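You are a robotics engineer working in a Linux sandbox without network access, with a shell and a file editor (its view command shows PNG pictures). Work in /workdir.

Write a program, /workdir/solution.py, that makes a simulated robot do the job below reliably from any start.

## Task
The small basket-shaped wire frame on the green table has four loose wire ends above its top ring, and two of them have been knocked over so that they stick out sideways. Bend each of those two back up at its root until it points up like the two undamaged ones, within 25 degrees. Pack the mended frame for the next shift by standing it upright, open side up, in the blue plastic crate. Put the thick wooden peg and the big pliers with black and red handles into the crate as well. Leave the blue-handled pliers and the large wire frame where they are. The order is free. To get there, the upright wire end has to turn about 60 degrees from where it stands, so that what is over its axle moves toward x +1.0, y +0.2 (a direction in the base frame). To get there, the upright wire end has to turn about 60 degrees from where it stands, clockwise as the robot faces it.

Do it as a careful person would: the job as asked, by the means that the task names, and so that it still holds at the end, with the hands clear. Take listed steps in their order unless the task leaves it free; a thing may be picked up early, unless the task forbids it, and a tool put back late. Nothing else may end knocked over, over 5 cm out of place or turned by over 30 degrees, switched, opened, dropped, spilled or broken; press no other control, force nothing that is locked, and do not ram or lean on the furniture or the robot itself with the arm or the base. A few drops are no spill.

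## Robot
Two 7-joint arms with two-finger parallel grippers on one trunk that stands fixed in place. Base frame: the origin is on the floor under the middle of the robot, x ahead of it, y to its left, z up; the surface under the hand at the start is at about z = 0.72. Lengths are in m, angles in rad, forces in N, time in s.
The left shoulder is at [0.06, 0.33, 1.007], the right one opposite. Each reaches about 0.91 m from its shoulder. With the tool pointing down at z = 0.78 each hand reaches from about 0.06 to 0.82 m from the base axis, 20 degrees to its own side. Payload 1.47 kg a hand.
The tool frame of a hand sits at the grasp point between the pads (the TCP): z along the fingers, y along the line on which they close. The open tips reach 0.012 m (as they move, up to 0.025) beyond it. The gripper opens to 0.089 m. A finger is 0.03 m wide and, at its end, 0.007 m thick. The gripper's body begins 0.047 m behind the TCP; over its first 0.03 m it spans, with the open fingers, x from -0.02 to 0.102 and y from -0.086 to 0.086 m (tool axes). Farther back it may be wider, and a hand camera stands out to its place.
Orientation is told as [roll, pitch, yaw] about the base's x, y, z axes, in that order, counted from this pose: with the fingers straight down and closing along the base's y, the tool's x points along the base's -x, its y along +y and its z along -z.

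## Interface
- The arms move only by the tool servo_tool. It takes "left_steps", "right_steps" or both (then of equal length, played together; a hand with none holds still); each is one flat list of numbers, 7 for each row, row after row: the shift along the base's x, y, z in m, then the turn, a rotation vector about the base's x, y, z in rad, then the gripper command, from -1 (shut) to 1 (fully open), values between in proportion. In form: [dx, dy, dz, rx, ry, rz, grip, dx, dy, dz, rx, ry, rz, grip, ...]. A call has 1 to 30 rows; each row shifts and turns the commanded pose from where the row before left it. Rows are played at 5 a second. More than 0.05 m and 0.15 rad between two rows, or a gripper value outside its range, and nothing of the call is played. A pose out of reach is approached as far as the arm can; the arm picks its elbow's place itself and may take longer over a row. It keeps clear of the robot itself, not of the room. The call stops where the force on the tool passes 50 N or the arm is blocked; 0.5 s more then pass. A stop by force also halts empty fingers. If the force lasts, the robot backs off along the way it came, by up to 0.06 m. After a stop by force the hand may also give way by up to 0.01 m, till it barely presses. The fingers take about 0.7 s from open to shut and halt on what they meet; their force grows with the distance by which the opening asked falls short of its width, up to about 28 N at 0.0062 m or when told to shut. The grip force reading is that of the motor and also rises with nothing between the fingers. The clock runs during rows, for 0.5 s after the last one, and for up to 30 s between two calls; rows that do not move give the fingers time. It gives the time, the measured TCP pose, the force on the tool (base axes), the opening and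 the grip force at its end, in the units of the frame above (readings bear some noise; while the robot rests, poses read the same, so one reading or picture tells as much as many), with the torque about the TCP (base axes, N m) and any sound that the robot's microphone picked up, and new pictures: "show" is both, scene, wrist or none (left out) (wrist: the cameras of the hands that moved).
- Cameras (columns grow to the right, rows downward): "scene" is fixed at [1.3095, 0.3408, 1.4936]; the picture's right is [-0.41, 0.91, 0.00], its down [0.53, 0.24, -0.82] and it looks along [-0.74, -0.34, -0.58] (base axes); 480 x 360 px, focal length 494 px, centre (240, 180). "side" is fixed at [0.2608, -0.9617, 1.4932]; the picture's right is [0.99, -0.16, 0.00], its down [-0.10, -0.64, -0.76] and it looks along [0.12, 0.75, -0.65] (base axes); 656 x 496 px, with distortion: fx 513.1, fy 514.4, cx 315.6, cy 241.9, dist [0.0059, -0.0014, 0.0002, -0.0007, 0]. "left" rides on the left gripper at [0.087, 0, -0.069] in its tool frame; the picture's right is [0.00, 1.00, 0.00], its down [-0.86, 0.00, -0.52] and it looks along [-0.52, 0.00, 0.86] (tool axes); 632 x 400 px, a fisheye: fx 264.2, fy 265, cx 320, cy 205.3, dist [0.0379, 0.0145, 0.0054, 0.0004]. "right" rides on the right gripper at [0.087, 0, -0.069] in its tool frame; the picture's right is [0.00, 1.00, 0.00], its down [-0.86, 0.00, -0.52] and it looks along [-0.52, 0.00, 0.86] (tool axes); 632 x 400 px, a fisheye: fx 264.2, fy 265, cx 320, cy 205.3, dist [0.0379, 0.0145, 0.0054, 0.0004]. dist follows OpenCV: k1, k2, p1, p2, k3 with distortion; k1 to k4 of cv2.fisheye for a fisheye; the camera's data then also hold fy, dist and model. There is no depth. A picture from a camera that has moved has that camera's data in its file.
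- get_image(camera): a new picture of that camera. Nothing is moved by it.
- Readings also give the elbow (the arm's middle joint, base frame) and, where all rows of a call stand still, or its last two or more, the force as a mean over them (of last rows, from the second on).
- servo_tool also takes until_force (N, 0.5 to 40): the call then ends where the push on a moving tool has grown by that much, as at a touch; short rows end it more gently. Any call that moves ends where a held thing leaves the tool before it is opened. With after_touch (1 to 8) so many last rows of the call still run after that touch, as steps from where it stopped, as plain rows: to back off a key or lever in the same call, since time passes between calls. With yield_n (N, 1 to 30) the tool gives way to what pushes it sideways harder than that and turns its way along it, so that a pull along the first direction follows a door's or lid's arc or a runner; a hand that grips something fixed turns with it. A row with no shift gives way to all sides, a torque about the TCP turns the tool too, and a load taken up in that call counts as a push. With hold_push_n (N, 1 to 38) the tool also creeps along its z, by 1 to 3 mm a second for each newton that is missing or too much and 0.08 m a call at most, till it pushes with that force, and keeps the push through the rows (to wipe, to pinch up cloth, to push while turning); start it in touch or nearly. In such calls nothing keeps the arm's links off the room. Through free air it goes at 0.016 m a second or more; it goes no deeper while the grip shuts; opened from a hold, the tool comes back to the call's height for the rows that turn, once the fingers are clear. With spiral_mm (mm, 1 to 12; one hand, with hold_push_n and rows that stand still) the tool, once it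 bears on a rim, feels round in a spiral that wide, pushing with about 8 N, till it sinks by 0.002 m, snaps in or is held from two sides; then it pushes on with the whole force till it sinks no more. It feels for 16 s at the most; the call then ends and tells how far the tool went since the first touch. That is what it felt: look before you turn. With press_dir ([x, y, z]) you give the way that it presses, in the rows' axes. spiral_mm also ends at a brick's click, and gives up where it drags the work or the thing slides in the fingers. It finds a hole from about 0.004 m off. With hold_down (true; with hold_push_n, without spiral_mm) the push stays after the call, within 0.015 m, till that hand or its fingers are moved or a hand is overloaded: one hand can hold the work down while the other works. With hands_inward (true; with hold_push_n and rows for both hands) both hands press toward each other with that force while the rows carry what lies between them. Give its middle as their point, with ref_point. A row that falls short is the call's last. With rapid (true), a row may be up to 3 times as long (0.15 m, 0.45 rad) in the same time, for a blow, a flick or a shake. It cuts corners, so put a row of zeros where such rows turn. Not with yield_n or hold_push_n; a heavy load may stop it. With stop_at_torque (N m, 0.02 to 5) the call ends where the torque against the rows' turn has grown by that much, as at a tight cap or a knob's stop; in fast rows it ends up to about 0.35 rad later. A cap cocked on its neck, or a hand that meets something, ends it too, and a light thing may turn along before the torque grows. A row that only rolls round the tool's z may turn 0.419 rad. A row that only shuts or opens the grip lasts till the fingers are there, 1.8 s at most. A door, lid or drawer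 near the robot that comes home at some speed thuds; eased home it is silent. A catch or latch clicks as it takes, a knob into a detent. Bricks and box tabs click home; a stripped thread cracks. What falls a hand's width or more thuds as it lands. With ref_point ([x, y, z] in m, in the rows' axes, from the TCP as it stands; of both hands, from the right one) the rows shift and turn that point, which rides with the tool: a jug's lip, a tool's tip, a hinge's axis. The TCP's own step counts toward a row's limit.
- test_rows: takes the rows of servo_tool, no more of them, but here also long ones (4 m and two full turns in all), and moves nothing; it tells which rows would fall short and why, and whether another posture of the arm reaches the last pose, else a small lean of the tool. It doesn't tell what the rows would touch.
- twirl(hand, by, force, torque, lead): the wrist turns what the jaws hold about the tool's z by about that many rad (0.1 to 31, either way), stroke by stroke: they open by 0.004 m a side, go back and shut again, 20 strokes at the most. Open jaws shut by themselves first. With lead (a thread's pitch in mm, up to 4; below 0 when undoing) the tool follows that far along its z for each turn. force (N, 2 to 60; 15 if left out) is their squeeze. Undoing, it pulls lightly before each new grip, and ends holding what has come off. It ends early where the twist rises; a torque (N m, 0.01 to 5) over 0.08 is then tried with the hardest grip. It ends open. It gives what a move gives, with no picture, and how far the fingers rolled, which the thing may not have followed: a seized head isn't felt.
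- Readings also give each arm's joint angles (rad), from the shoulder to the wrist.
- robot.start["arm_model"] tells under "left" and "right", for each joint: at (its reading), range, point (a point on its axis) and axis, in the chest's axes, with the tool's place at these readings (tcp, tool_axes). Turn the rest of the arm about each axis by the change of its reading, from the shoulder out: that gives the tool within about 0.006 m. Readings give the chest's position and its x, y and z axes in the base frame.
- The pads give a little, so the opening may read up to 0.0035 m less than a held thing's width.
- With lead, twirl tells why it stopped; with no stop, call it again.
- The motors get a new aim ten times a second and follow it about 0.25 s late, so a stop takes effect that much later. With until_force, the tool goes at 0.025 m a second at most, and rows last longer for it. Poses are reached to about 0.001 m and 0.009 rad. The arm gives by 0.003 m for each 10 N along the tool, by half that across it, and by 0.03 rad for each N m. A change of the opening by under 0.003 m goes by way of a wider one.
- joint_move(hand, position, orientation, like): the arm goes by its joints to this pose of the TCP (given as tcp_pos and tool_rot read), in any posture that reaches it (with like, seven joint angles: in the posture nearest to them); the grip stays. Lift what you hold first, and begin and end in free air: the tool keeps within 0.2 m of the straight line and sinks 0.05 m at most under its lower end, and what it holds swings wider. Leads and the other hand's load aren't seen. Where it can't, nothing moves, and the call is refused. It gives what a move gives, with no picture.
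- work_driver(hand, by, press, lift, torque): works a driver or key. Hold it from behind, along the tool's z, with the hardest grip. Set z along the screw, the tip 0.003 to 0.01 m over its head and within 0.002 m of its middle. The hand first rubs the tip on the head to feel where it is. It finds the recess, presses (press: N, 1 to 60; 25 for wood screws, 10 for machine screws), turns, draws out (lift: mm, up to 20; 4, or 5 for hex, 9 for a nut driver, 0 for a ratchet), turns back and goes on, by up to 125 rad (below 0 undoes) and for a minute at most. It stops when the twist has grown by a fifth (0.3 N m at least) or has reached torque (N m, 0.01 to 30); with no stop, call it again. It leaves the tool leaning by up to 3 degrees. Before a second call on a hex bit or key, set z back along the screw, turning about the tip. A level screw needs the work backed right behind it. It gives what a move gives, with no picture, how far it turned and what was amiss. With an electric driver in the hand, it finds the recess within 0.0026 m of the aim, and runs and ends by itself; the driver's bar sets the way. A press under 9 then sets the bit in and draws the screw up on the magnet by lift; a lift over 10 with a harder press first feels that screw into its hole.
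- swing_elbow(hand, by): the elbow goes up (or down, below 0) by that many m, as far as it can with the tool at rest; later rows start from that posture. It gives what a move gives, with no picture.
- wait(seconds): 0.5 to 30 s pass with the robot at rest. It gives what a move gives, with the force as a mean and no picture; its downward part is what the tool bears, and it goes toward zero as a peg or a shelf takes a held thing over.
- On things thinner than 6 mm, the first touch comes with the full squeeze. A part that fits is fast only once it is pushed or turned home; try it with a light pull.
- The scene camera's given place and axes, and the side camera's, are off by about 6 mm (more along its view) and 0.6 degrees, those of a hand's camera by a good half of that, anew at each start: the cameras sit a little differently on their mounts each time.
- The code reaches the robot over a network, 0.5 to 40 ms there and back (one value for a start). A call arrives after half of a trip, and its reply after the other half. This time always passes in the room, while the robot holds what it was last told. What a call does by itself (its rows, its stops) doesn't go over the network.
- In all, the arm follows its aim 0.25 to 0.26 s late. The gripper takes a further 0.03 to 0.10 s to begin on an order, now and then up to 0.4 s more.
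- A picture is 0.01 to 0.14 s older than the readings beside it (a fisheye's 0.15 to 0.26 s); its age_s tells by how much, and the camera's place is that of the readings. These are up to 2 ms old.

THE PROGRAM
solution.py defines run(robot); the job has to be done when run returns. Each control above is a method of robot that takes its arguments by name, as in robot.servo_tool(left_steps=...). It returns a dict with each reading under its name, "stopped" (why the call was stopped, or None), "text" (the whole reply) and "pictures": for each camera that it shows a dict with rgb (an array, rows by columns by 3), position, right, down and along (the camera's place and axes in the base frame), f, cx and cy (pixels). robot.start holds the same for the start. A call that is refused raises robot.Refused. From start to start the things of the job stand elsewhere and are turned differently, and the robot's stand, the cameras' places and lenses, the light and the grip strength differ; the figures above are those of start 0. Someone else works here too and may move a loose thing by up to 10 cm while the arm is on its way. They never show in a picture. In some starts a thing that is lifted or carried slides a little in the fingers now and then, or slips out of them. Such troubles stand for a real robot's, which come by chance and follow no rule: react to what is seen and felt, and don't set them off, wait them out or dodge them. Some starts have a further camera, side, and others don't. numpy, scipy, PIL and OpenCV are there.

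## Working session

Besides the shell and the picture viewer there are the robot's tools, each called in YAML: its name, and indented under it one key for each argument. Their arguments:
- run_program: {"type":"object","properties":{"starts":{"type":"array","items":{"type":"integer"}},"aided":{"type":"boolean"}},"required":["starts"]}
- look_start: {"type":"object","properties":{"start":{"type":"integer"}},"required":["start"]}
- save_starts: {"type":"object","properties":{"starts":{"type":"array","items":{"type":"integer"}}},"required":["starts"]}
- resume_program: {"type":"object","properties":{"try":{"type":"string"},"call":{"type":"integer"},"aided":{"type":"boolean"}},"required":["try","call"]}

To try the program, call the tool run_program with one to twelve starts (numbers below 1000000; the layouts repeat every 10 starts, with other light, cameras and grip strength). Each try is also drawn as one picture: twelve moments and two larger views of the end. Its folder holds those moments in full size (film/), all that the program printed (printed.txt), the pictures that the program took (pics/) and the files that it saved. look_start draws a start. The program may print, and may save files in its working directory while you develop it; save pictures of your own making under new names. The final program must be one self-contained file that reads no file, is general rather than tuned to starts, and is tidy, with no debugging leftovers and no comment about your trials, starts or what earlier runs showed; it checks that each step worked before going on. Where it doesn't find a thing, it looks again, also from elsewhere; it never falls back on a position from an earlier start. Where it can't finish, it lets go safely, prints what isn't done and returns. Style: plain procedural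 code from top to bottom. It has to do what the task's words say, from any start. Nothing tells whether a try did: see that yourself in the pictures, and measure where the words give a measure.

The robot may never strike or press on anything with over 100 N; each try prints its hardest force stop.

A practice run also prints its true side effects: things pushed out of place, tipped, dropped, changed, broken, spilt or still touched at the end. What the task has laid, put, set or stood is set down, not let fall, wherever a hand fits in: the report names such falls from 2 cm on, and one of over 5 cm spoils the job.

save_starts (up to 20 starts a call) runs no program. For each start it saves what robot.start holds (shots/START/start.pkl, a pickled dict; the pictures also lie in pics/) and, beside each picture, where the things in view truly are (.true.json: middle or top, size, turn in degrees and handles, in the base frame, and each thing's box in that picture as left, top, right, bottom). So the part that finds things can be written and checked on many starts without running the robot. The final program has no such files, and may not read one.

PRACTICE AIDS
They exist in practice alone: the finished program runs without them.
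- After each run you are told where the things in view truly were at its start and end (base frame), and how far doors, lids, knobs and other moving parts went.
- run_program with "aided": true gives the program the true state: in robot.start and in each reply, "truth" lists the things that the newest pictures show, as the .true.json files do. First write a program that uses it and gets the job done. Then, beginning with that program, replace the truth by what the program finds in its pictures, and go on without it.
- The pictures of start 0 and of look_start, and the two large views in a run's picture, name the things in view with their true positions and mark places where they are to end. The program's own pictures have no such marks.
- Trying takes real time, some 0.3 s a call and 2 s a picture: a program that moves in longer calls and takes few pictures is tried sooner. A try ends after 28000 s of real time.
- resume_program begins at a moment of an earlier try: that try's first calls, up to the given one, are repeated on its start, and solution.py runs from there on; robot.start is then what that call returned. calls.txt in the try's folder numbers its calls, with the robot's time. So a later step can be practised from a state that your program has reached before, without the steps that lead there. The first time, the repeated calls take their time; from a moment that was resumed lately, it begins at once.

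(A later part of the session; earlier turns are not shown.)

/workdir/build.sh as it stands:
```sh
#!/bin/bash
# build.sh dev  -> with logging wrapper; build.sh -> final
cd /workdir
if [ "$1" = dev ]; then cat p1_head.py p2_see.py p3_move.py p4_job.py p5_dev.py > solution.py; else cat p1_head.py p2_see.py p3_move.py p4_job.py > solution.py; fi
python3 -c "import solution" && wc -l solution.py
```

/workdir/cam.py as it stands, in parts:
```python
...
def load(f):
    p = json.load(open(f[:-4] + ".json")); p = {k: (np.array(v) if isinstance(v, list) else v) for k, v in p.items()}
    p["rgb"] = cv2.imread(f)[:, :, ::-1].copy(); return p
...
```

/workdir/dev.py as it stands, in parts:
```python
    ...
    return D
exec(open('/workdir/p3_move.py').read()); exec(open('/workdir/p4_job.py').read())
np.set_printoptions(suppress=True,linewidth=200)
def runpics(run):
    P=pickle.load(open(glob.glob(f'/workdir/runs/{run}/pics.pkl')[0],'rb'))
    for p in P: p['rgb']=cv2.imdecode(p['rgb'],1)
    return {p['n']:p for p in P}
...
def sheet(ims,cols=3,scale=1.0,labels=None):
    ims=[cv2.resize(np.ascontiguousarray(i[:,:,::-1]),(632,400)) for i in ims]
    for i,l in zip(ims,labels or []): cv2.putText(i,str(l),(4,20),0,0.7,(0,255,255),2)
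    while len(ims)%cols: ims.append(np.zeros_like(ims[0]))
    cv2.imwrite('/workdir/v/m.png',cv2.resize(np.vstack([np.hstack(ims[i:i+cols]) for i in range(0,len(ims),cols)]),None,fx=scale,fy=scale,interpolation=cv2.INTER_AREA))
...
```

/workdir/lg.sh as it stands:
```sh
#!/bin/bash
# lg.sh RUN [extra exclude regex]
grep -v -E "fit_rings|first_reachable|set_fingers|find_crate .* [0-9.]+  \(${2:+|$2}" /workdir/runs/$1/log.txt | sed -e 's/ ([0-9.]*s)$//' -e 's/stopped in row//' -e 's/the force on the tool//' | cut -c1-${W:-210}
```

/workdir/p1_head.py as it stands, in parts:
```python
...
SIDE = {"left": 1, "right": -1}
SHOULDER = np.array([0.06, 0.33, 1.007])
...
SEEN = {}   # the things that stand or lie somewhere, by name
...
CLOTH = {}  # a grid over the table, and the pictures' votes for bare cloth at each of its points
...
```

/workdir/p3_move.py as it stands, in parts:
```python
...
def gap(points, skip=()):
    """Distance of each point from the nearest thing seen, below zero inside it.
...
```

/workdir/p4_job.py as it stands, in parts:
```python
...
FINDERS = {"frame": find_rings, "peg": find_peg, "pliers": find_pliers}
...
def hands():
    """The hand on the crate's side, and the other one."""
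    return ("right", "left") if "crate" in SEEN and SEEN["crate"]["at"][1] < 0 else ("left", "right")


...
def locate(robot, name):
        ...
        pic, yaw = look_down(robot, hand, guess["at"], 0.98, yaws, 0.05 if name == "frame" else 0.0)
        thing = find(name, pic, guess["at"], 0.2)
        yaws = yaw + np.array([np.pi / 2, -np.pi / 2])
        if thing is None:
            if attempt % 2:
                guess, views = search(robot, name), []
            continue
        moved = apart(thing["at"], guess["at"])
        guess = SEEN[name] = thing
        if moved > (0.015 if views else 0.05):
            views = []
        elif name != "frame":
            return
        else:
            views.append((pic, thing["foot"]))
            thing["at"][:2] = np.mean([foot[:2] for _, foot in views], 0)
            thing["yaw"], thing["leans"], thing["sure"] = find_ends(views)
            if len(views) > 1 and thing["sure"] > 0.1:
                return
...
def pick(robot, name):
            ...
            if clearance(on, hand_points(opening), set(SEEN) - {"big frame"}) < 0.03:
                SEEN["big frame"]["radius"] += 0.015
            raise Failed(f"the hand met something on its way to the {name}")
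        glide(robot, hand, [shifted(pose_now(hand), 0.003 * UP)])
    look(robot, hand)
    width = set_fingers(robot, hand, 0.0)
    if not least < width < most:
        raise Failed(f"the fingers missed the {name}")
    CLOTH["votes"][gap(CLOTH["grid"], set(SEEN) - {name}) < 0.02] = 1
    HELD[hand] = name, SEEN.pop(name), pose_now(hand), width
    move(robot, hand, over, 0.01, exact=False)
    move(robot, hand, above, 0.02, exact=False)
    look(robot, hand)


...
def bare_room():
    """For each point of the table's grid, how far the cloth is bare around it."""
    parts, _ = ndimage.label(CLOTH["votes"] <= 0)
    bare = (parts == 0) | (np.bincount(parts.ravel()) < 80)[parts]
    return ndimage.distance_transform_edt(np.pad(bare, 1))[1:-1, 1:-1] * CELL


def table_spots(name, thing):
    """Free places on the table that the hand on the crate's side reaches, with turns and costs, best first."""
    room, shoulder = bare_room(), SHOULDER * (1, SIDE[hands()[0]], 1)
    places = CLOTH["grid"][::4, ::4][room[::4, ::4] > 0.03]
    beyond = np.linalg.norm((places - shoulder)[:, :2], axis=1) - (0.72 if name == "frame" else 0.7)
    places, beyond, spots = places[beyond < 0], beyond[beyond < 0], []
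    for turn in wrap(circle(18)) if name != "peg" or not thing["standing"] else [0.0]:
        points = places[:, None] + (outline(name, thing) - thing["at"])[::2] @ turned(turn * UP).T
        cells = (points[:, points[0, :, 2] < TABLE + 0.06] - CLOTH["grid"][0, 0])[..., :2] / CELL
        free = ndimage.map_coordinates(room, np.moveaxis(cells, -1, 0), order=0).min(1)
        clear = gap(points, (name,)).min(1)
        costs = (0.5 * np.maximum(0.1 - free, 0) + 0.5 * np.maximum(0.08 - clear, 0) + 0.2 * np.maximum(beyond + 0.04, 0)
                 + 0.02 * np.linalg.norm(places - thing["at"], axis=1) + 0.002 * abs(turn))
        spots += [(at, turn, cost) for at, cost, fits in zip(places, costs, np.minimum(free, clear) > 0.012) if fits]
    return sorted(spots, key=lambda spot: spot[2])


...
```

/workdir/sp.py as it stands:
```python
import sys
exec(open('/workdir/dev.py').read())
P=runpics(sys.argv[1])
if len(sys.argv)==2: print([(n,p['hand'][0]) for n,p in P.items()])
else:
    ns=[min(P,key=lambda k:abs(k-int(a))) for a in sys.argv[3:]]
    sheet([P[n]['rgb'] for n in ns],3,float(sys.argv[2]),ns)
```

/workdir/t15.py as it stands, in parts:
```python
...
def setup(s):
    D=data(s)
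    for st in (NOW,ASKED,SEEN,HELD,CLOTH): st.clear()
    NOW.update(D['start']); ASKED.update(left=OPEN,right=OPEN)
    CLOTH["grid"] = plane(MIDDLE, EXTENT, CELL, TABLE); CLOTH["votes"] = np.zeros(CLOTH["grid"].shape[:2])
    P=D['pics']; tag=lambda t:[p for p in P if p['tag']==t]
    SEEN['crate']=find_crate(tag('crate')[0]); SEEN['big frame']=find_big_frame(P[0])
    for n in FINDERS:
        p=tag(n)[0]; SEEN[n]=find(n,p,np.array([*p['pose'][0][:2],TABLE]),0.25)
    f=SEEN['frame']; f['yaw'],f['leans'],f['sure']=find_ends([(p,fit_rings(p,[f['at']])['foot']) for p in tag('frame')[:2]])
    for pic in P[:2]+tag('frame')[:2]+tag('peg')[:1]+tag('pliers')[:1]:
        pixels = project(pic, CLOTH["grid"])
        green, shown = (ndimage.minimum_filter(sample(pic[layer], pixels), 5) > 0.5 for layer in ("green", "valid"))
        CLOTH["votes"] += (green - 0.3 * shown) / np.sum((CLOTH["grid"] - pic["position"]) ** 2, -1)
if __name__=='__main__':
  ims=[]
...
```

View /workdir/v/m.png

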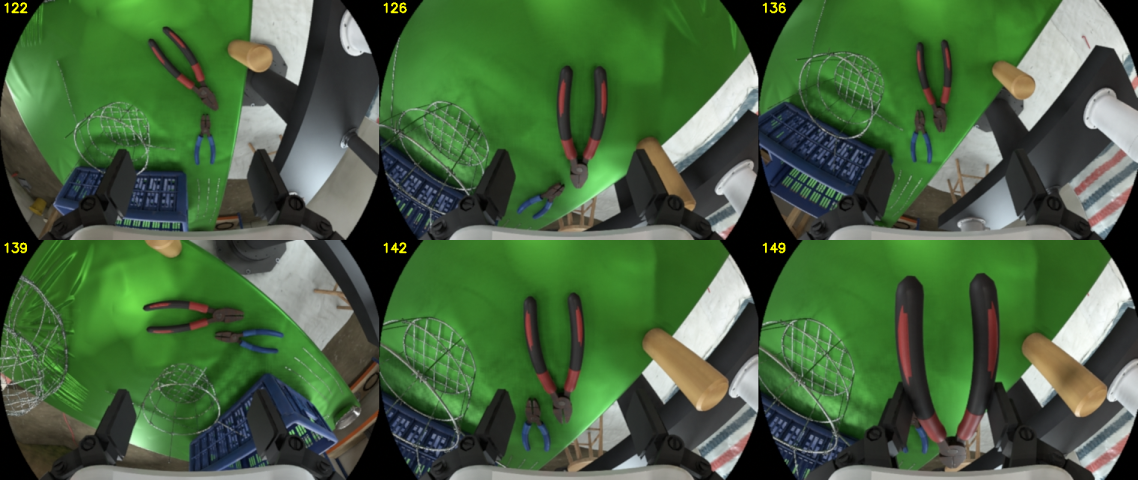

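```bash
cd /workdir && sed -i "s|NOW.update(D\['start'\])|NOW.update(pickle.load(open('/workdir/shots/0/start.pkl','rb')))|" t15.py && rm v/m.png && python3 t15.py
```

```text
L0 | pliers right one handle room 0.008 relay [ 0.51 -0.2 ] c 0.045 (0.0s) | peg left peg room 0.112 | easy False spots 25 (2.1s) d [-0.13 -0.17] turn 40 c 0.026 -1.000/0.018 0.005/0.021
L1 | pliers right both handles room 0.016 relay [ 0.49 -0.18] c 0.014 (0.1s) | peg right peg room 0.046 relay [ 0.53 -0.12] c 0.004 (0.0s) | easy False spots 25 (1.3s) d [-0.12 -0.19] turn 40 c 0.018 -0.003/0.019 0.007/0.021
L2 | pliers left both handles room 0.059 | peg right peg room 0.021 relay [ 0.49 -0.16] c 0.003 (0.0s) | easy False spots 25 (1.3s) d [-0.12 -0.18] turn 40 c 0.018 0.007/0.020 -1.000/0.019
L3 | pliers right one handle room 0.031 relay [ 0.39 -0.22] c 0.025 (0.0s) | peg right peg room 0.021 relay [ 0.47 -0.18] c 0.002 (0.0s) | easy False spots 25 (1.1s) d [-0.11 -0.17] turn 0 c 0.029 0.007/0.020 0.023/-0.009
L4 | pliers right both handles room 0.027 relay [ 0.37 -0.24] c 0.029 (0.1s) | peg left peg room 0.032 | easy False spots 25 (1.0s) d [-0.11 -0.16] turn 0 c 0.030 0.024/-0.005 0.007/0.020
L5 | pliers right one handle room 0.024 relay [0.45 0.5 ] c 0.048 (0.0s) | peg left peg room 0.076 | easy False spots 25 (1.8s) d [-0.19 -0.09] turn -20 c 0.031 0.007/0.020 0.007/0.020
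L6 | pliers left both handles room 0.030 | peg left peg room 0.016 | easy False spots 25 (0.7s) d [-0.11 -0.17] turn -20 c 0.028 0.024/0.021 0.022/0.020
L7 | pliers right one handle room 0.027 relay [ 0.41 -0.24] c 0.019 (0.0s) | peg right peg room 0.025 relay [ 0.45 -0.2 ] c 0.004 (0.0s) | easy False spots 25 (1.2s) d [-0.12 -0.16] turn 20 c 0.029 0.024/-0.005 0.007/0.020
L8 | pliers right both handles room 0.031 relay [ 0.45 -0.22] c 0.014 (0.1s) | peg left peg room 0.040 | easy False spots 25 (0.9s) d [-0.13 -0.18] turn 0 c 0.019 0.024/-0.014 0.007/0.020
L9 | pliers right one handle room 0.027 relay [ 0.43 -0.22] c 0.014 (0.1s) | peg right peg room 0.025 relay [ 0.47 -0.18] c 0.004 (0.0s) | easy False spots 25 (1.5s) d [-0.12 -0.2 ] turn 40 c 0.021 -1.000/0.019 0.007/0.021
```

View /workdir/v/m.png

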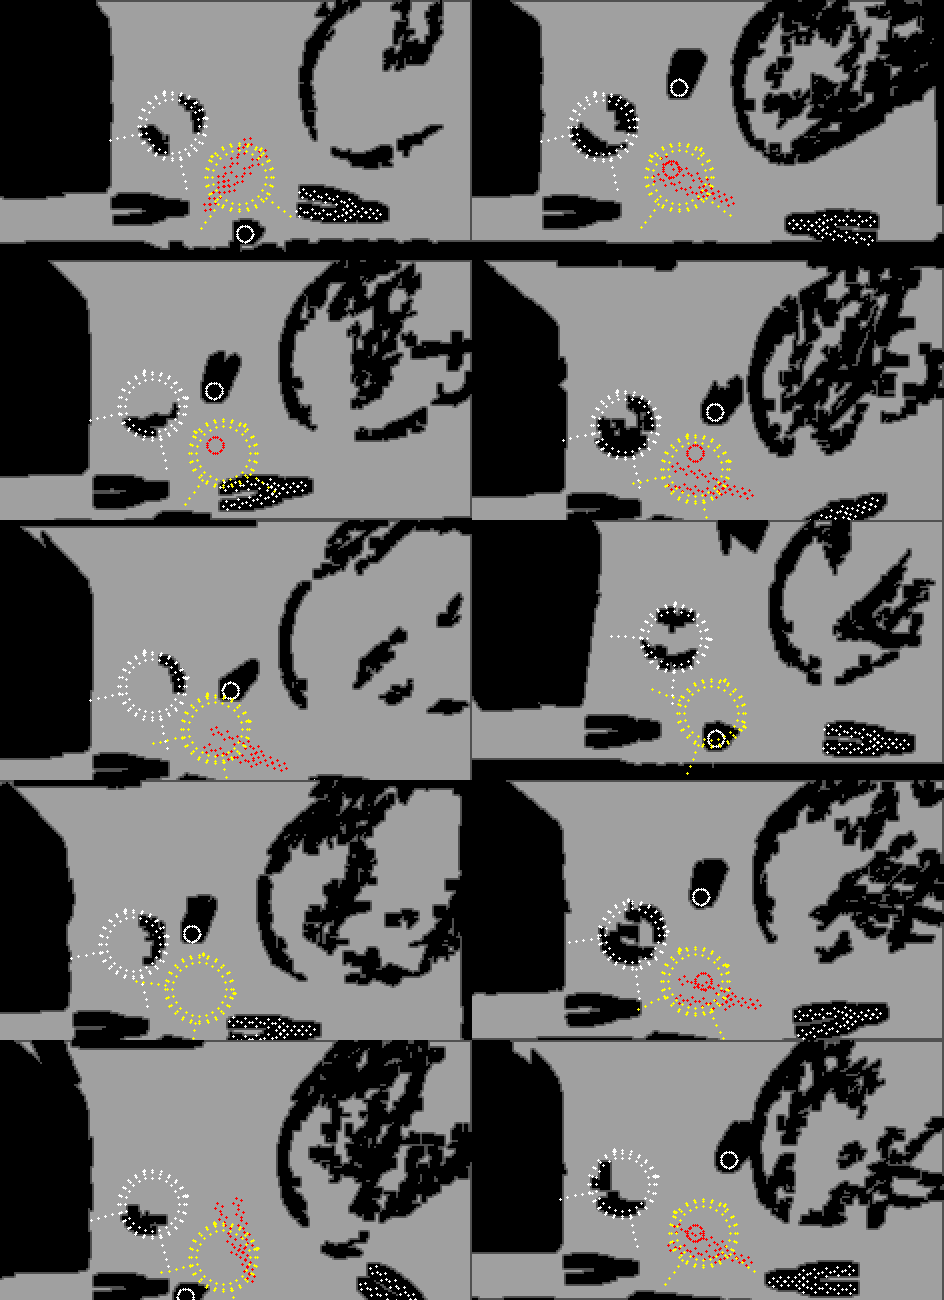

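```bash
cd /workdir && python3 - <<'E'
def sub(f,a,b,c=1):
    s=open(f).read(); assert s.count(a)>=1,(f,a); open(f,'w').write(s.replace(a,b) if c==0 else s.replace(a,b,c))
sub('p4_job.py','''    CLOTH["votes"][gap(CLOTH["grid"], set(SEEN) - {name}) < 0.02] = 1
''','')
sub('p4_job.py','''        guess = SEEN[name] = thing
''','''        guess = SEEN[name] = thing
        CLOTH["votes"][gap(CLOTH["grid"], set(SEEN) - {name}) < 0.02] = 1000   # under it lies nothing else
''')
sub('p4_job.py','''def table_spots(name, thing):
    """Free places on the table that the hand on the crate's side reaches, with turns and costs, best first."""
    room, shoulder = bare_room(), SHOULDER * (1, SIDE[hands()[0]], 1)
    places = CLOTH["grid"][::4, ::4][room[::4, ::4] > 0.03]
    beyond = np.linalg.norm((places - shoulder)[:, :2], axis=1) - (0.72 if name == "frame" else 0.7)
''','''def table_spots(name, thing):
    """Free places on the table that both hands reach, with turns and costs, best first."""
    room = bare_room()
    places = CLOTH["grid"][::4, ::4][room[::4, ::4] > 0.03]
    beyond = np.linalg.norm((np.abs(places) - SHOULDER * (1, -1, 1))[:, :2], axis=1) - (0.76 if name == "frame" else 0.7)
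''')
sub('t15.py','''if __name__''','''    for n in FINDERS: CLOTH["votes"][gap(CLOTH["grid"], set(SEEN) - {n}) < 0.02] = 1000
if __name__''')
E
rm v/m.png; python3 t15.py
```

```text
L0 | pliers right one handle room 0.008 relay [ 0.51 -0.2 ] c 0.043 (0.0s) | peg left peg room 0.112 | easy False spots 9 (2.5s) d [-0.03 -0.09] turn 40 c 0.007 -1.000/0.018 0.002/0.021
L1 | pliers right both handles room 0.016 relay [ 0.49 -0.18] c 0.014 (0.0s) | peg right peg room 0.046 relay [ 0.53 -0.12] c 0.004 (0.0s) | easy False spots 16 (2.7s) d [-0.04 -0.13] turn 40 c 0.005 -0.002/0.014 0.007/0.021
L2 | pliers left both handles room 0.059 | peg right peg room 0.021 relay [ 0.49 -0.16] c 0.003 (0.0s) | easy False spots 25 (1.8s) d [-0.12 -0.18] turn 40 c 0.016 0.007/0.020 -1.000/0.019
L3 | pliers right one handle room 0.031 relay [ 0.41 -0.22] c 0.021 (0.1s) | peg right peg room 0.021 relay [ 0.47 -0.18] c 0.002 (0.0s) | easy False spots 24 (3.8s) d [-0.01 -0.03] turn 40 c 0.002 0.007/0.020 0.023/0.015
L4 | pliers right both handles room 0.027 relay [ 0.41 -0.22] c 0.024 (0.1s) | peg left peg room 0.032 | easy False spots 13 (2.8s) d [-0.01 -0.04] turn 40 c 0.008 0.022/0.015 0.007/0.021
L5 | pliers right one handle room 0.024 relay [ 0.51 -0.2 ] c 0.053 (0.0s) | peg left peg room 0.076 | easy False spots 17 (3.1s) d [-0.05 -0.03] turn 40 c 0.006 -1.000/0.015 -0.002/0.020
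L6 | pliers left both handles room 0.030 | peg left peg room 0.016 | easy False spots 25 (2.2s) d [-0.03 -0.03] turn 40 c 0.017 0.023/0.012 0.015/0.021
L7 | pliers right one handle room 0.027 relay [ 0.43 -0.24] c 0.017 (0.1s) | peg right peg room 0.025 relay [ 0.45 -0.2 ] c 0.004 (0.0s) | easy False spots 25 (2.8s) d [ 0.   -0.04] turn 40 c 0.005 0.023/0.013 0.007/0.021
L8 | pliers right both handles room 0.031 relay [ 0.41 -0.24] c 0.011 (0.1s) | peg left peg room 0.040 | easy False spots 13 (4.0s) d [ 0.01 -0.04] turn 40 c 0.002 0.019/0.016 0.007/0.021
L9 | pliers right one handle room 0.027 relay [ 0.43 -0.22] c 0.014 (0.1s) | peg right peg room 0.025 relay [ 0.49 -0.16] c 0.004 (0.0s) | easy False spots 11 (3.1s) d [-0.   -0.08] turn 40 c 0.003 -0.001/0.015 0.007/0.021
```

View /workdir/v/m.png

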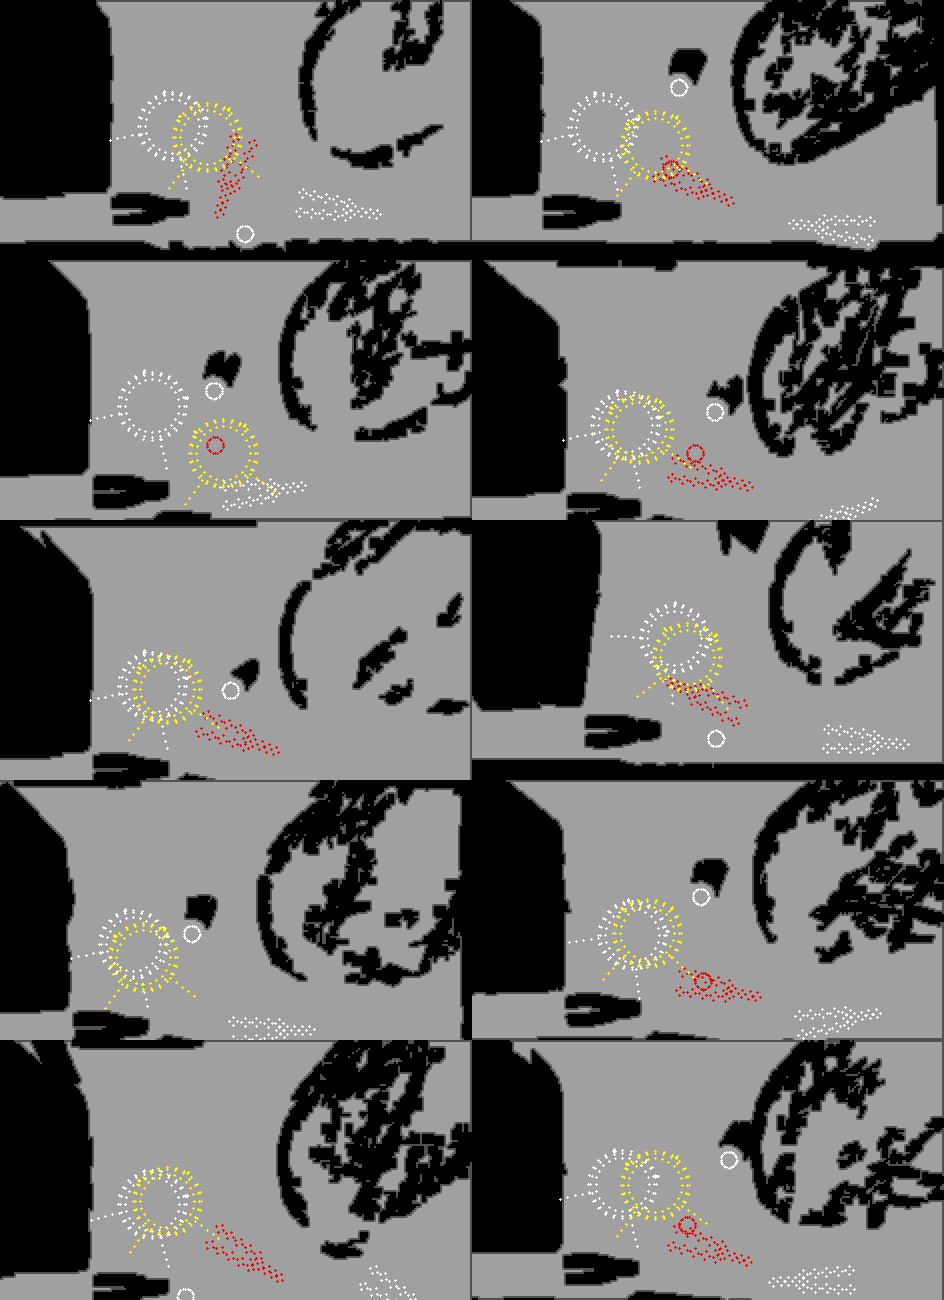

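```bash
cd /workdir && ./build.sh dev
```

```text
1203 solution.py
```

run_program:
  starts: [3,10]
  aided: true

```text
start 3: the program ran to its end; ended at 457 s after 297 calls; force stops 0; side effects: none; picture: runs/011_start3/film.png
truly, at the start (base frame, m): small started wire frame middle [0.54, 0.0, 0.77], turned 180.0 degrees; crate top [0.581, 0.309, 0.733], turned 180.0 degrees; thick wooden mandrel middle [0.574, -0.229, 0.78], turned 136.0 degrees; combination pliers middle [0.298, -0.547, 0.728], turned -63.0 degrees; raised wire end tip middle [0.514, -0.443, 0.987], turned to -0.0 degrees (shut 0.0, open 178.0)
truly, at the end (base frame, m): small started wire frame middle [0.648, 0.33, 0.784], turned -13.0 degrees; crate top [0.581, 0.309, 0.733], turned 180.0 degrees; thick wooden mandrel middle [0.453, 0.299, 0.793], turned -134.0 degrees; combination pliers middle [0.518, 0.289, 0.741], turned -88.0 degrees; raised wire end middle [0.48, -0.467, 0.966], turned to -0.0 degrees (shut 0.0, open 178.0); raised wire end middle middle [0.495, -0.458, 0.977], turned to 0.0 degrees (shut 0.0, open 178.0); raised wire end tip middle [0.514, -0.443, 0.987], turned to -0.0 degrees (shut 0.0, open 178.0); short hooked wire end middle middle [0.682, -0.51, 0.988], turned to 0.0 degrees (shut 0.0, open 178.0); upright wire end tip middle [0.558, 0.329, 0.896], turned to -0.0 degrees (shut 0.0, open 178.0); short hooked wire end tip middle [0.693, -0.511, 0.997], turned to -0.0 degrees (shut 0.0, open 178.0); large wire frame middle [0.606, -0.516, 0.87], turned 180.0 degrees; wire S-hook middle [0.41, 0.62, 0.722], turned -55.0 degrees; steel parts dish middle [0.33, 0.73, 0.741], turned 180.0 degrees; upright wire end middle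 middle [0.561, 0.329, 0.866], turned to 0.0 degrees (shut 0.0, open 178.0); long cut length of wire middle [0.27, 0.395, 0.721]; upright wire end tip middle [0.648, 0.419, 0.894], turned to -0.0 degrees (shut 0.0, open 178.0)
truly, parts that move: raised wire end tip turns from 0 (shut) to 178 (open) degrees: -0 at the start, -0 to -0 on the way, -0 at the end; pliers handle turns from 0 (shut) to 32 (open) degrees: 1 at the start, 0 to 6 on the way, -0 at the end; pliers handle turns from 0 (shut) to 32 (open) degrees: 1 at the start, 1 to 1 on the way, 1 at the end; pliers handle turns from 0 (shut) to 32 (open) degrees: 6 at the start, 6 to 6 on the way, 6 at the end; raised wire end turns from 0 (shut) to 178 (open) degrees: -0 at the start, -0 to -0 on the way, -0 at the end; raised wire end middle turns from 0 (shut) to 178 (open) degrees: 0 at the start, 0 to 0 on the way, 0 at the end; short hooked wire end middle turns from 0 (shut) to 178 (open) degrees: 0 at the start, 0 to 0 on the way, 0 at the end; short hooked wire end tip turns from 0 (shut) to 178 (open) degrees: -0 at the start, -0 to -0 on the way, -0 at the end
Trouble: the crate is no longer where it was
Trouble: the crate is no longer where it was
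Trouble: the crate is no longer where it was
Trouble: the crate is no longer where it was
Trouble: the crate is no longer where it was
Trouble: the crate is no longer where it was
True True True True

start 10: the program ran to its end; ended at 900 s after 454 calls; force stops 0; side effects: none; picture: runs/011_start10/film.png
truly, at the start (base frame, m): small started wire frame middle [0.64, -0.05, 0.77], turned 180.0 degrees; crate top [0.681, 0.259, 0.733], turned 180.0 degrees; thick wooden mandrel middle [0.37, -0.233, 0.78], turned 87.0 degrees; combination pliers middle [0.423, -0.469, 0.728], turned -98.0 degrees; small blue pliers middle [0.419, 0.0, 0.727], turned -85.0 degrees; pliers handle middle [0.443, 0.012, 0.726], turned to 6.0 degrees (shut 0.0, open 32.0); short cut length of wire middle [0.404, 0.31, 0.721]; middle cut length of wire middle [0.439, 0.33, 0.721]; long cut length of wire middle [0.37, 0.345, 0.721]
truly, at the end (base frame, m): small started wire frame middle [0.64, -0.05, 0.77], turned 180.0 degrees; crate top [0.681, 0.259, 0.733], turned 180.0 degrees; thick wooden mandrel middle [0.581, 0.252, 0.793], turned 175.0 degrees; combination pliers middle [0.43, -0.546, 0.728], turned -34.0 degrees; plastic crate middle [0.681, 0.258, 0.806], turned 180.0 degrees; middle cut length of wire middle [0.439, 0.33, 0.721]; short cut length of wire middle [0.404, 0.31, 0.721]; small wire hoop middle [0.6, 0.48, 0.721], turned 180.0 degrees; long cut length of wire middle [0.37, 0.345, 0.721]; wire S-hook middle [0.74, 0.46, 0.722], turned -155.0 degrees; pliers handle middle [0.443, 0.012, 0.726], turned to 6.0 degrees (shut 0.0, open 32.0); long piece of binding wire middle [0.792, 0.054, 0.721]; small blue pliers middle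 [0.419, 0.0, 0.727], turned -85.0 degrees; upright wire end middle [0.724, -0.03, 0.828], turned to -0.0 degrees (shut 0.0, open 178.0); upright wire end middle middle [0.725, -0.03, 0.852], turned to 0.0 degrees (shut 0.0, open 178.0); upright wire end tip middle [0.727, -0.029, 0.882], turned to -0.0 degrees (shut 0.0, open 178.0)
truly, parts that move: pliers handle turns from 0 (shut) to 32 (open) degrees: 6 at the start, 1 to 19.4 on the way, 6 at the end; raised wire end middle turns from 0 (shut) to 178 (open) degrees: 0 at the start, 0 to 0 on the way, 0 at the end; raised wire end tip turns from 0 (shut) to 178 (open) degrees: -0 at the start, -0 to -0 on the way, -0 at the end; pliers handle turns from 0 (shut) to 32 (open) degrees: 6 at the start, 6 to 6 on the way, 6 at the end; pliers handle turns from 0 (shut) to 32 (open) degrees: 1 at the start, 1 to 1 on the way, 1 at the end; raised wire end turns from 0 (shut) to 178 (open) degrees: -0 at the start, -0 to -0 on the way, -0 at the end; short hooked wire end middle turns from 0 (shut) to 178 (open) degrees: 0 at the start, 0 to 0 on the way, 0 at the end; upright wire end tip turns from 0 (shut) to 178 (open) degrees: -0 at the start, -0 to -0 on the way, -0 at the end
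Trouble: the hand met something on its way to the pliers
Trouble: the pliers could not be measured
Trouble: the pliers could not be measured
Trouble: the pliers could not be measured
Trouble: the pliers could not be measured
Trouble: the pliers could not be measured
Trouble: the pliers could not be measured
Trouble: the pliers could not be measured
Trouble: the pliers could not be measured
Trouble: the pliers could not be measured
time cap
```

```bash
cd /workdir; ./lg.sh 011_start3 | cut -c1-190; ./lg.sh 011_start10 | head -24 | cut -c1-190
```

```text
[18] #10 locate_crate crate [0.584 0.302 0.72 ] yaw 2 sc 0.97 | true [0.581, 0.308, 0.806] yaw 180.0 tilt 0
[26] #16 locate frame [ 0.543 -0.001  0.72 ] yaw 14 sc 0.93 leans [ 4 67 64  4] sure 0.24 | true [0.54, 0.0, 0.77] yaw 180.0 tilt 0
[34] #21 locate peg [ 0.574 -0.231  0.72 ] yaw 0 sc 0.92 standing | true [0.574, -0.229, 0.78] yaw 136.0 tilt 0
[34] #21 survey frame [ 0.543 -0.001  0.72 ] yaw 14 sc 0.93 leans [ 4 67 64  4] sure 0.24 | true [0.54, 0.0, 0.77] yaw 180.0 tilt 0; peg [ 0.574 -0.231  0.72 ] yaw 0 sc 0.92 standing | true 
[46] #27 locate pliers [ 0.309 -0.544  0.72 ] yaw 297 sc 0.84 | true [0.298, -0.547, 0.728] yaw -63.0 tilt 0
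[46] #28 plan_grasp right one handle [ 0.28 -0.54  0.75 -4.12  0.    0.  ] room 0.032
[64] #40 pick pliers right w 0.0176 gf 27.5 F [0.9, -0.2, -3.1] M [-0.03, 0.04, 0.03]
[74]   call 47  17 (right hand):  changed by as much as was asked [0.3521, -0.2195, 0.7458] {'right_ft_force': [0.4, -1.1, -2.5], 'right_grip_force': 27.7}
[82] #51 put right w 0.0886 gf 0.0 F [0.1, -0.8, -1.4] M [0.03, 0.0, 0.01]
[95] #57 locate pliers [ 0.375 -0.251  0.72 ] yaw 258 sc 0.75 | true [0.36, -0.243, 0.728] yaw -102.0 tilt 0
[95] #58 plan_grasp left both handles [ 0.38 -0.24  0.74  4.5   0.    0.  ] room 0.069
[112] #68 pick pliers left w 0.0617 gf 27.6 F [-0.4, 0.5, -3.0] M [0.0, 0.01, -0.01]
[120] #73 find_crate [0.584 0.302 0.72 ] 0.96 check
[127]   call 75  16 (left hand):  changed by as much as was asked; [0.5268, 0.3057, 0.7587] {'left_ft_force': [0.2, -1.0, -3.0], 'left_grip_force': 27.6}
[136] #79 put left w 0.0888 gf 0.1 F [-1.0, 0.2, 0.7] M [0.0, -0.04, 0.03]
[137] #82 locate pliers [0.523 0.291 0.733] yaw 271 sc 0.74 | true [0.519, 0.289, 0.741] yaw -88.0 tilt 0
[147] #87 locate peg [ 0.573 -0.23   0.72 ] yaw 0 sc 0.91 standing | true [0.574, -0.229, 0.78] yaw 136.0 tilt 0
[149]   joint_move [0.201, 0.195, -0.019, 1.311, 0.007, 1.63, -1.393] from [2.356, -0.621, -1.593, 1.269, -0.641, 1.801, -0.981] [0.2164, -0.415, 1.2436]
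[152] #90 plan_grasp right peg [ 0.57 -0.23  0.81 -1.57  0.   -0.  ] room 0.027
[164] #100 pick peg right w 0.0396 gf 27.7 F [0.4, 0.7, -0.4] M [0.01, -0.02, 0.02]
[168]   call 105  19 (right hand):  changed by as much as was asked [0.4681, -0.1808, 0.8132] {'right_ft_force': [-0.2, -0.2, -0.3], 'right_grip_force': 27.3}
[176] #109 put right w 0.089 gf 0.0 F [-1.0, 0.2, 0.2] M [-0.03, 0.03, 0.0]
[182]   joint_move [-0.644, -0.463, -0.08, 1.99, -0.038, 1.613, -2.466] from [1.909, 0.501, -2.812, 1.988, 0.157, 1.625, -2.676] [0.0453, 0.2336, 1.2856]
[191] #117 locate peg [ 0.476 -0.183  0.72 ] yaw 0 sc 0.83 standing | true [0.468, -0.177, 0.78] yaw 136.0 tilt 0
[191] #118 plan_grasp left peg [ 0.48 -0.18  0.81  1.57 -0.    0.  ] room 0.044
[204] #128 pick peg left w 0.0395 gf 28.0 F [0.1, -0.2, -0.5] M [-0.04, -0.02, 0.0]
[211] #133 find_crate [0.584 0.302 0.72 ] 0.94 check
[218]   call 135  15 (left hand):  changed by as much as was asked; [0.4552, 0.2989, 0.8256] {'left_ft_force': [-0.1, -1.4, 0.0], 'left_grip_force': 27.9}
[226] #139 put left w 0.0887 gf 0.1 F [0.3, -0.1, -0.3] M [-0.01, 0.0, -0.01]
[228] #142 locate peg [0.459 0.302 0.733] yaw 0 sc 0.84 standing | true [0.453, 0.299, 0.793] yaw -134.0 tilt 0
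[234] #148 locate frame [0.542 0.002 0.72 ] yaw 14 sc 0.91 leans [ 3 65 68  4] sure 0.11 | true [0.54, 0.0, 0.77] yaw 180.0 tilt 0
[234] #148 bending_spots 16 [(array([ 0.55, -0.04,  0.72]), np.float64(0.6981317007977319), np.float64(0.0022453994759785868))]
[234] #149 plan_grasp left ring [ 0.47  0.05  0.82  1.03 -0.07 -0.12] room 0.022
[256] #159 pick frame left w 0.005 gf 26.9 F [0.6, -0.9, -0.6] M [0.09, 0.13, 0.01]
[260]   call 164  16 (left hand):  changed by as much as was asked; [0.4664, -0.0539, 0.818] {'left_ft_force': [-0.9, -0.3, 0.4], 'left_grip_force': 26.6}
[268] #168 put left w 0.0886 gf 0.0 F [-0.1, 0.8, -0.3] M [-0.03, 0.0, 0.03]
[273] #174 locate frame [ 0.554 -0.046  0.72 ] yaw 56 sc 0.93 leans [ 4 63 63  4] sure 0.46 | true [0.553, -0.041, 0.77] yaw -138.0 tilt 0
[292] #186 bend 1
[298]   joint_move [-0.658, -0.456, -0.073, 1.993, -0.035, 1.602, -2.468] from [-2.246, 1.072, 2.377, 1.911, -0.74, 2.019, -1.66] [-0.0613, 0.5375, 1.1808]
[316] #198 locate frame [ 0.55  -0.046  0.72 ] yaw 56 sc 0.94 leans [ 4  2 66  4] sure 0.28 | true [0.552, -0.044, 0.77] yaw -137.0 tilt 0
[344] #212 bend 2
[373] #226 locate frame [ 0.553 -0.045  0.72 ] yaw 55 sc 0.94 leans [4 1 8 4] sure 0.27 | true [0.554, -0.045, 0.77] yaw -139.0 tilt 0
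[380] #232 locate frame [ 0.552 -0.042  0.72 ] yaw 55 sc 0.95 leans [1 0 8 4] sure 0.19 | true [0.554, -0.045, 0.77] yaw -139.0 tilt 0
[380] #233 plan_grasp left ring [ 0.54  0.04  0.82  3.32 -0.14 -0.02] room 0.013
[393] #243 pick frame left w 0.0051 gf 25.9 F [-0.8, 0.4, -0.9] M [0.12, 0.06, -0.02]
[401] #248 find_crate [0.584 0.302 0.72 ] 0.79 check
[404] #251 locate_crate crate [0.574 0.309 0.72 ] yaw -0 sc 0.98 | true [0.58, 0.308, 0.806] yaw 180.0 tilt 0
[404] put FAILED the crate is no longer where it was
[407] #254 find_crate [0.574 0.309 0.72 ] 0.79 check
[409] #257 locate_crate crate [0.576 0.309 0.72 ] yaw 0 sc 0.99 | true [0.58, 0.308, 0.806] yaw 180.0 tilt 0
[409] put FAILED the crate is no longer where it was
[412] #260 find_crate [0.576 0.309 0.72 ] 0.79 check
[415] #263 locate_crate crate [0.576 0.308 0.72 ] yaw -0 sc 0.98 | true [0.58, 0.308, 0.806] yaw 180.0 tilt 0
[415] put FAILED the crate is no longer where it was
[418] #266 find_crate [0.576 0.308 0.72 ] 0.79 check
[420] #269 locate_crate crate [0.575 0.309 0.72 ] yaw -0 sc 0.98 | true [0.58, 0.308, 0.806] yaw 180.0 tilt 0
[420] put FAILED the crate is no longer where it was
[423] #272 find_crate [0.575 0.309 0.72 ] 0.78 check
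[425] #275 locate_crate crate [0.576 0.308 0.72 ] yaw -0 sc 0.98 | true [0.58, 0.308, 0.806] yaw 180.0 tilt 0
[425] put FAILED the crate is no longer where it was
[428] #278 find_crate [0.576 0.308 0.72 ] 0.79 check
[431] #281 locate_crate crate [0.577 0.309 0.72 ] yaw -0 sc 0.98 | true [0.58, 0.308, 0.806] yaw 180.0 tilt 0
[431] put FAILED the crate is no longer where it was
[434] #284 find_crate [0.577 0.309 0.72 ] 0.98 check
[441]   call 286  7 (left hand):  changed by as much as was asked;  [0.5859, 0.2675, 0.8524] {'left_ft_force': [-0.7, -0.7, 0.2], 'left_grip_force': 26.6}
[448] #290 put left w 0.0886 gf 0.1 F [-0.5, -0.6, -0.3] M [-0.02, 0.02, 0.02]
[452] #296 locate frame [0.645 0.33  0.733] yaw 0 sc 0.75 leans [8 2 4 1] sure 0.10 | true [0.648, 0.33, 0.784] yaw -13.0 tilt 0
[17] #10 locate_crate crate [0.681 0.253 0.72 ] yaw 1 sc 0.98 | true [0.681, 0.258, 0.806] yaw 180.0 tilt 0
[23] #16 locate frame [ 0.642 -0.054  0.72 ] yaw 14 sc 0.99 leans [ 3 61 60  4] sure 0.28 | true [0.64, -0.05, 0.77] yaw 180.0 tilt 0
[26] #19 locate peg [ 0.372 -0.233  0.72 ] yaw 0 sc 0.96 standing | true [0.37, -0.233, 0.78] yaw 87.0 tilt 0
[26] #19 survey frame [ 0.642 -0.054  0.72 ] yaw 14 sc 0.99 leans [ 3 61 60  4] sure 0.28 | true [0.64, -0.05, 0.77] yaw 180.0 tilt 0; peg [ 0.372 -0.233  0.72 ] yaw 0 sc 0.96 standing | tru
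[34] #23 locate pliers [ 0.434 -0.468  0.72 ] yaw 260 sc 0.83 | true [0.423, -0.469, 0.728] yaw -98.0 tilt 0
[34] #24 plan_grasp right one handle [ 0.42 -0.45  0.75 -1.62  0.    0.  ] room 0.005
[45]   call 31  8 (right hand):  changed by as much as was asked; [0.4118, -0.4534, 0.7606] {'right_ft_force': [-1.4, 0.1, 2.6], 'right_grip_force': 0.2}
[47] pick FAILED the hand met something on its way to the pliers
[62]   joint_move [-0.651, -0.475, -0.082, 2.004, -0.04, 1.607, -2.459] from [1.19, -1.306, -0.66, 1.874, -0.894, 2.279, -1.426] [-0.0114, 0.5936, 1.1242]
[110] locate FAILED the pliers could not be measured
[206] locate FAILED the pliers could not be measured
[301] locate FAILED the pliers could not be measured
[385] locate FAILED the pliers could not be measured
[388]   joint_move [-0.801, -0.333, 0.248, 1.878, 0.084, 1.588, 2.468] from [-1.983, -0.789, 0.894, 1.833, 0.609, 1.822, 1.943] [0.1736, -0.1785, 1.2364]
[460]   joint_move [-0.6, -0.457, -0.12, 1.979, -0.052, 1.625, -2.456] from [-2.311, 1.019, 2.375, 1.909, -0.698, 1.99, -1.71] [-0.0682, 0.5242, 1.1911]
[482] locate FAILED the pliers could not be measured
[548]   joint_move [-0.803, -0.333, 0.251, 1.876, 0.08, 1.592, 2.48] from [-2.035, -0.834, 0.89, 1.826, 0.648, 1.857, 1.911] [0.184, -0.1737, 1.2267]
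[571] locate FAILED the pliers could not be measured
[672] locate FAILED the pliers could not be measured
[727]   joint_move [-0.799, -0.33, 0.236, 1.871, 0.08, 1.59, 2.482] from [-2.258, -1.018, 0.862, 1.785, 0.803, 2.018, 1.766] [0.2385, -0.1791, 1.1928]
[757] locate FAILED the pliers could not be measured
[853] locate FAILED the pliers could not be measured
[869] #435 locate peg [ 0.371 -0.237  0.72 ] yaw 0 sc 0.92 standing | true [0.37, -0.233, 0.78] yaw 87.0 tilt 0
[869] #436 plan_grasp left peg [ 0.37 -0.24  0.81  1.57 -0.    0.  ] room 0.126
```

View /workdir/runs/011_start3/film.png

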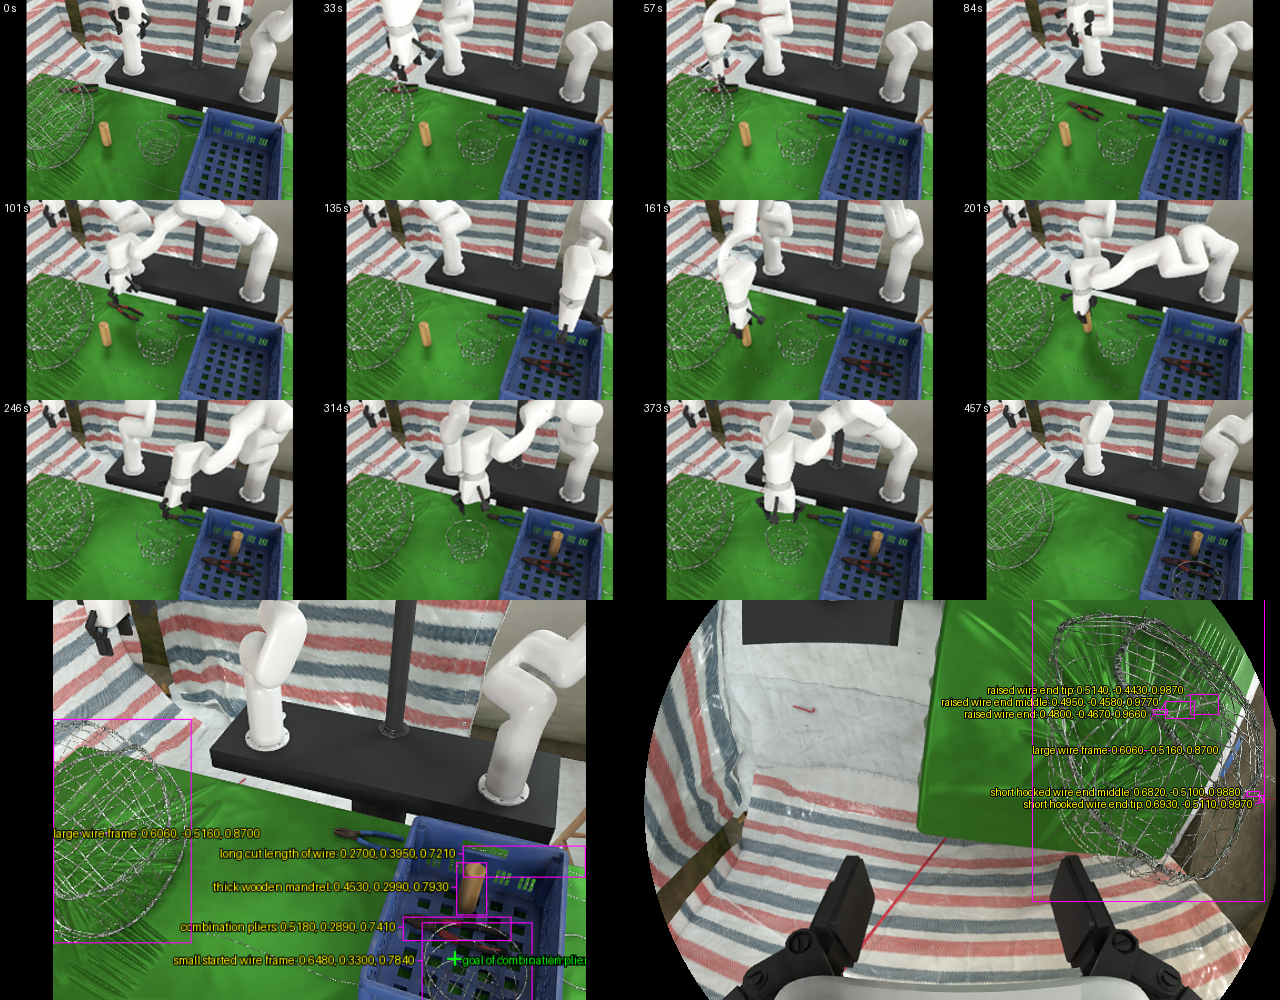

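```bash
cd /workdir && python3 sp.py 011_start10 | cut -c1-300; cat > t14.py <<'E'
exec(open('/workdir/dev.py').read())
P=runpics('011_start10')
for n,p in P.items():
    if n<20 or n>60: continue
    T={t['name']:t for t in p['truth']}
    print(n,p['hand'][0],np.round(p['pose'][0],3),*[(T[k]['centre'],T[k]['yaw']) if k in T else None for k in('large wire frame','combination pliers')],[t['now'] for t in p['truth'] if t['name']=='pliers handle'])
J=pickle.load(open('/workdir/runs/011_start10/joints.pkl','rb'))
for n,k,r in J:
    if 22<n<36: print(n,k,r['right_tcp_pos'],r['right_tool_rot'],r['right_grip_width'],r['right_ft_force'])
Q=runpics('011_start3')
for n in (159,243,248,266,284):
    print(n,[(t['centre'],t['tilt']) for t in Q[n]['truth'] if 'small started' in t['name']],np.round(Q[n]['pose'][0],3))
ns=[k for k in P if 22<k<60][:5]
sheet([P[n]['rgb'] for n in ns]+[Q[n]['rgb'] for n in (243,248,284,296)],3,0.7,ns+[243,248,284,296])
E
python3 t14.py
```

```text
[(3, 'l'), (6, 'r'), (10, 'l'), (13, 'l'), (16, 'l'), (19, 'l'), (23, 'r'), (28, 'r'), (36, 'r'), (41, 'r'), (46, 'l'), (50, 'r'), (53, 'r'), (56, 'l'), (60, 'r'), (63, 'r'), (66, 'l'), (70, 'r'), (75, 'r'), (80, 'r'), (83, 'l'), (89, 'r'), (94, 'r'), (97, 'l'), (101, 'r'), (106, 'r'), (109, 'l'), (
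23 r [ 0.431 -0.477  1.02 ] ([0.706, -0.566, 0.87], 180.0) ([0.423, -0.469, 0.728], -98.0) [1.0]
28 r [ 0.39  -0.436  0.837] ([0.706, -0.566, 0.87], 180.0) ([0.423, -0.469, 0.728], -98.0) [1.0]
36 r [ 0.374 -0.451  0.98 ] ([0.706, -0.566, 0.87], 180.0) ([0.43, -0.546, 0.728], -34.0) [19.4]
41 r [ 0.446 -0.528  1.079] ([0.706, -0.566, 0.87], 180.0) ([0.43, -0.546, 0.728], -34.0) [19.4]
46 l [0.501 0.002 1.123] None ([0.43, -0.546, 0.728], -34.0) [6.0, 19.4]
50 r [ 0.441 -0.533  1.081] ([0.706, -0.566, 0.87], 180.0) ([0.43, -0.546, 0.728], -34.0) [19.4]
53 r [ 0.446 -0.536  1.08 ] ([0.706, -0.566, 0.87], 180.0) ([0.43, -0.546, 0.728], -34.0) [19.4]
56 l [0.5   0.003 1.121] None ([0.43, -0.546, 0.728], -34.0) [6.0, 19.4]
60 r [ 0.444 -0.536  1.082] ([0.706, -0.566, 0.87], 180.0) ([0.43, -0.546, 0.728], -34.0) [19.4]
25 servo_tool [0.3892, -0.4338, 1.02] [-0.002, -0.002, -1.613] 0.0889 [-0.2, 0.5, 0.4]
26 servo_tool [0.3887, -0.4293, 0.8344] [-0.005, -0.002, -1.623] 0.0889 [0.1, 0.1, 0.3]
27 servo_tool [0.3902, -0.4359, 0.8371] [-0.002, -0.001, -1.623] 0.0889 [0.3, -0.2, 0.7]
29 servo_tool [0.3894, -0.4354, 0.8368] [0.0, 0.005, -1.628] 0.0355 [-0.6, -0.5, -0.3]
30 servo_tool [0.4162, -0.4502, 0.7784] [0.004, -0.002, -1.621] 0.0355 [0.5, -0.5, -0.9]
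31 servo_tool [0.4118, -0.4534, 0.7606] [0.005, -0.004, -1.623] 0.0355 [-1.4, 0.1, 2.6]
32 servo_tool [0.4138, -0.4531, 0.9507] [0.002, 0.0, -1.623] 0.0355 [-0.7, 0.4, -0.3]
33 servo_tool [0.4141, -0.4529, 0.9494] [0.002, 0.0, -1.623] 0.0882 [0.2, 0.2, 0.3]
35 servo_tool [0.3738, -0.4511, 0.9803] [0.002, -0.004, -1.045] 0.0882 [-0.9, -0.2, 0.1]
159 [([0.545, 0.0, 0.864], 4)] [0.47  0.046 0.906]
243 [([0.554, -0.046, 0.863], 4)] [0.536 0.04  0.905]
248 [([0.653, 0.329, 0.986], 4)] [0.595 0.264 1.028]
266 [([0.648, 0.33, 0.976], 5)] [0.584 0.267 1.028]
284 [([0.649, 0.332, 0.958], 2)] [0.586 0.272 1.027]
```

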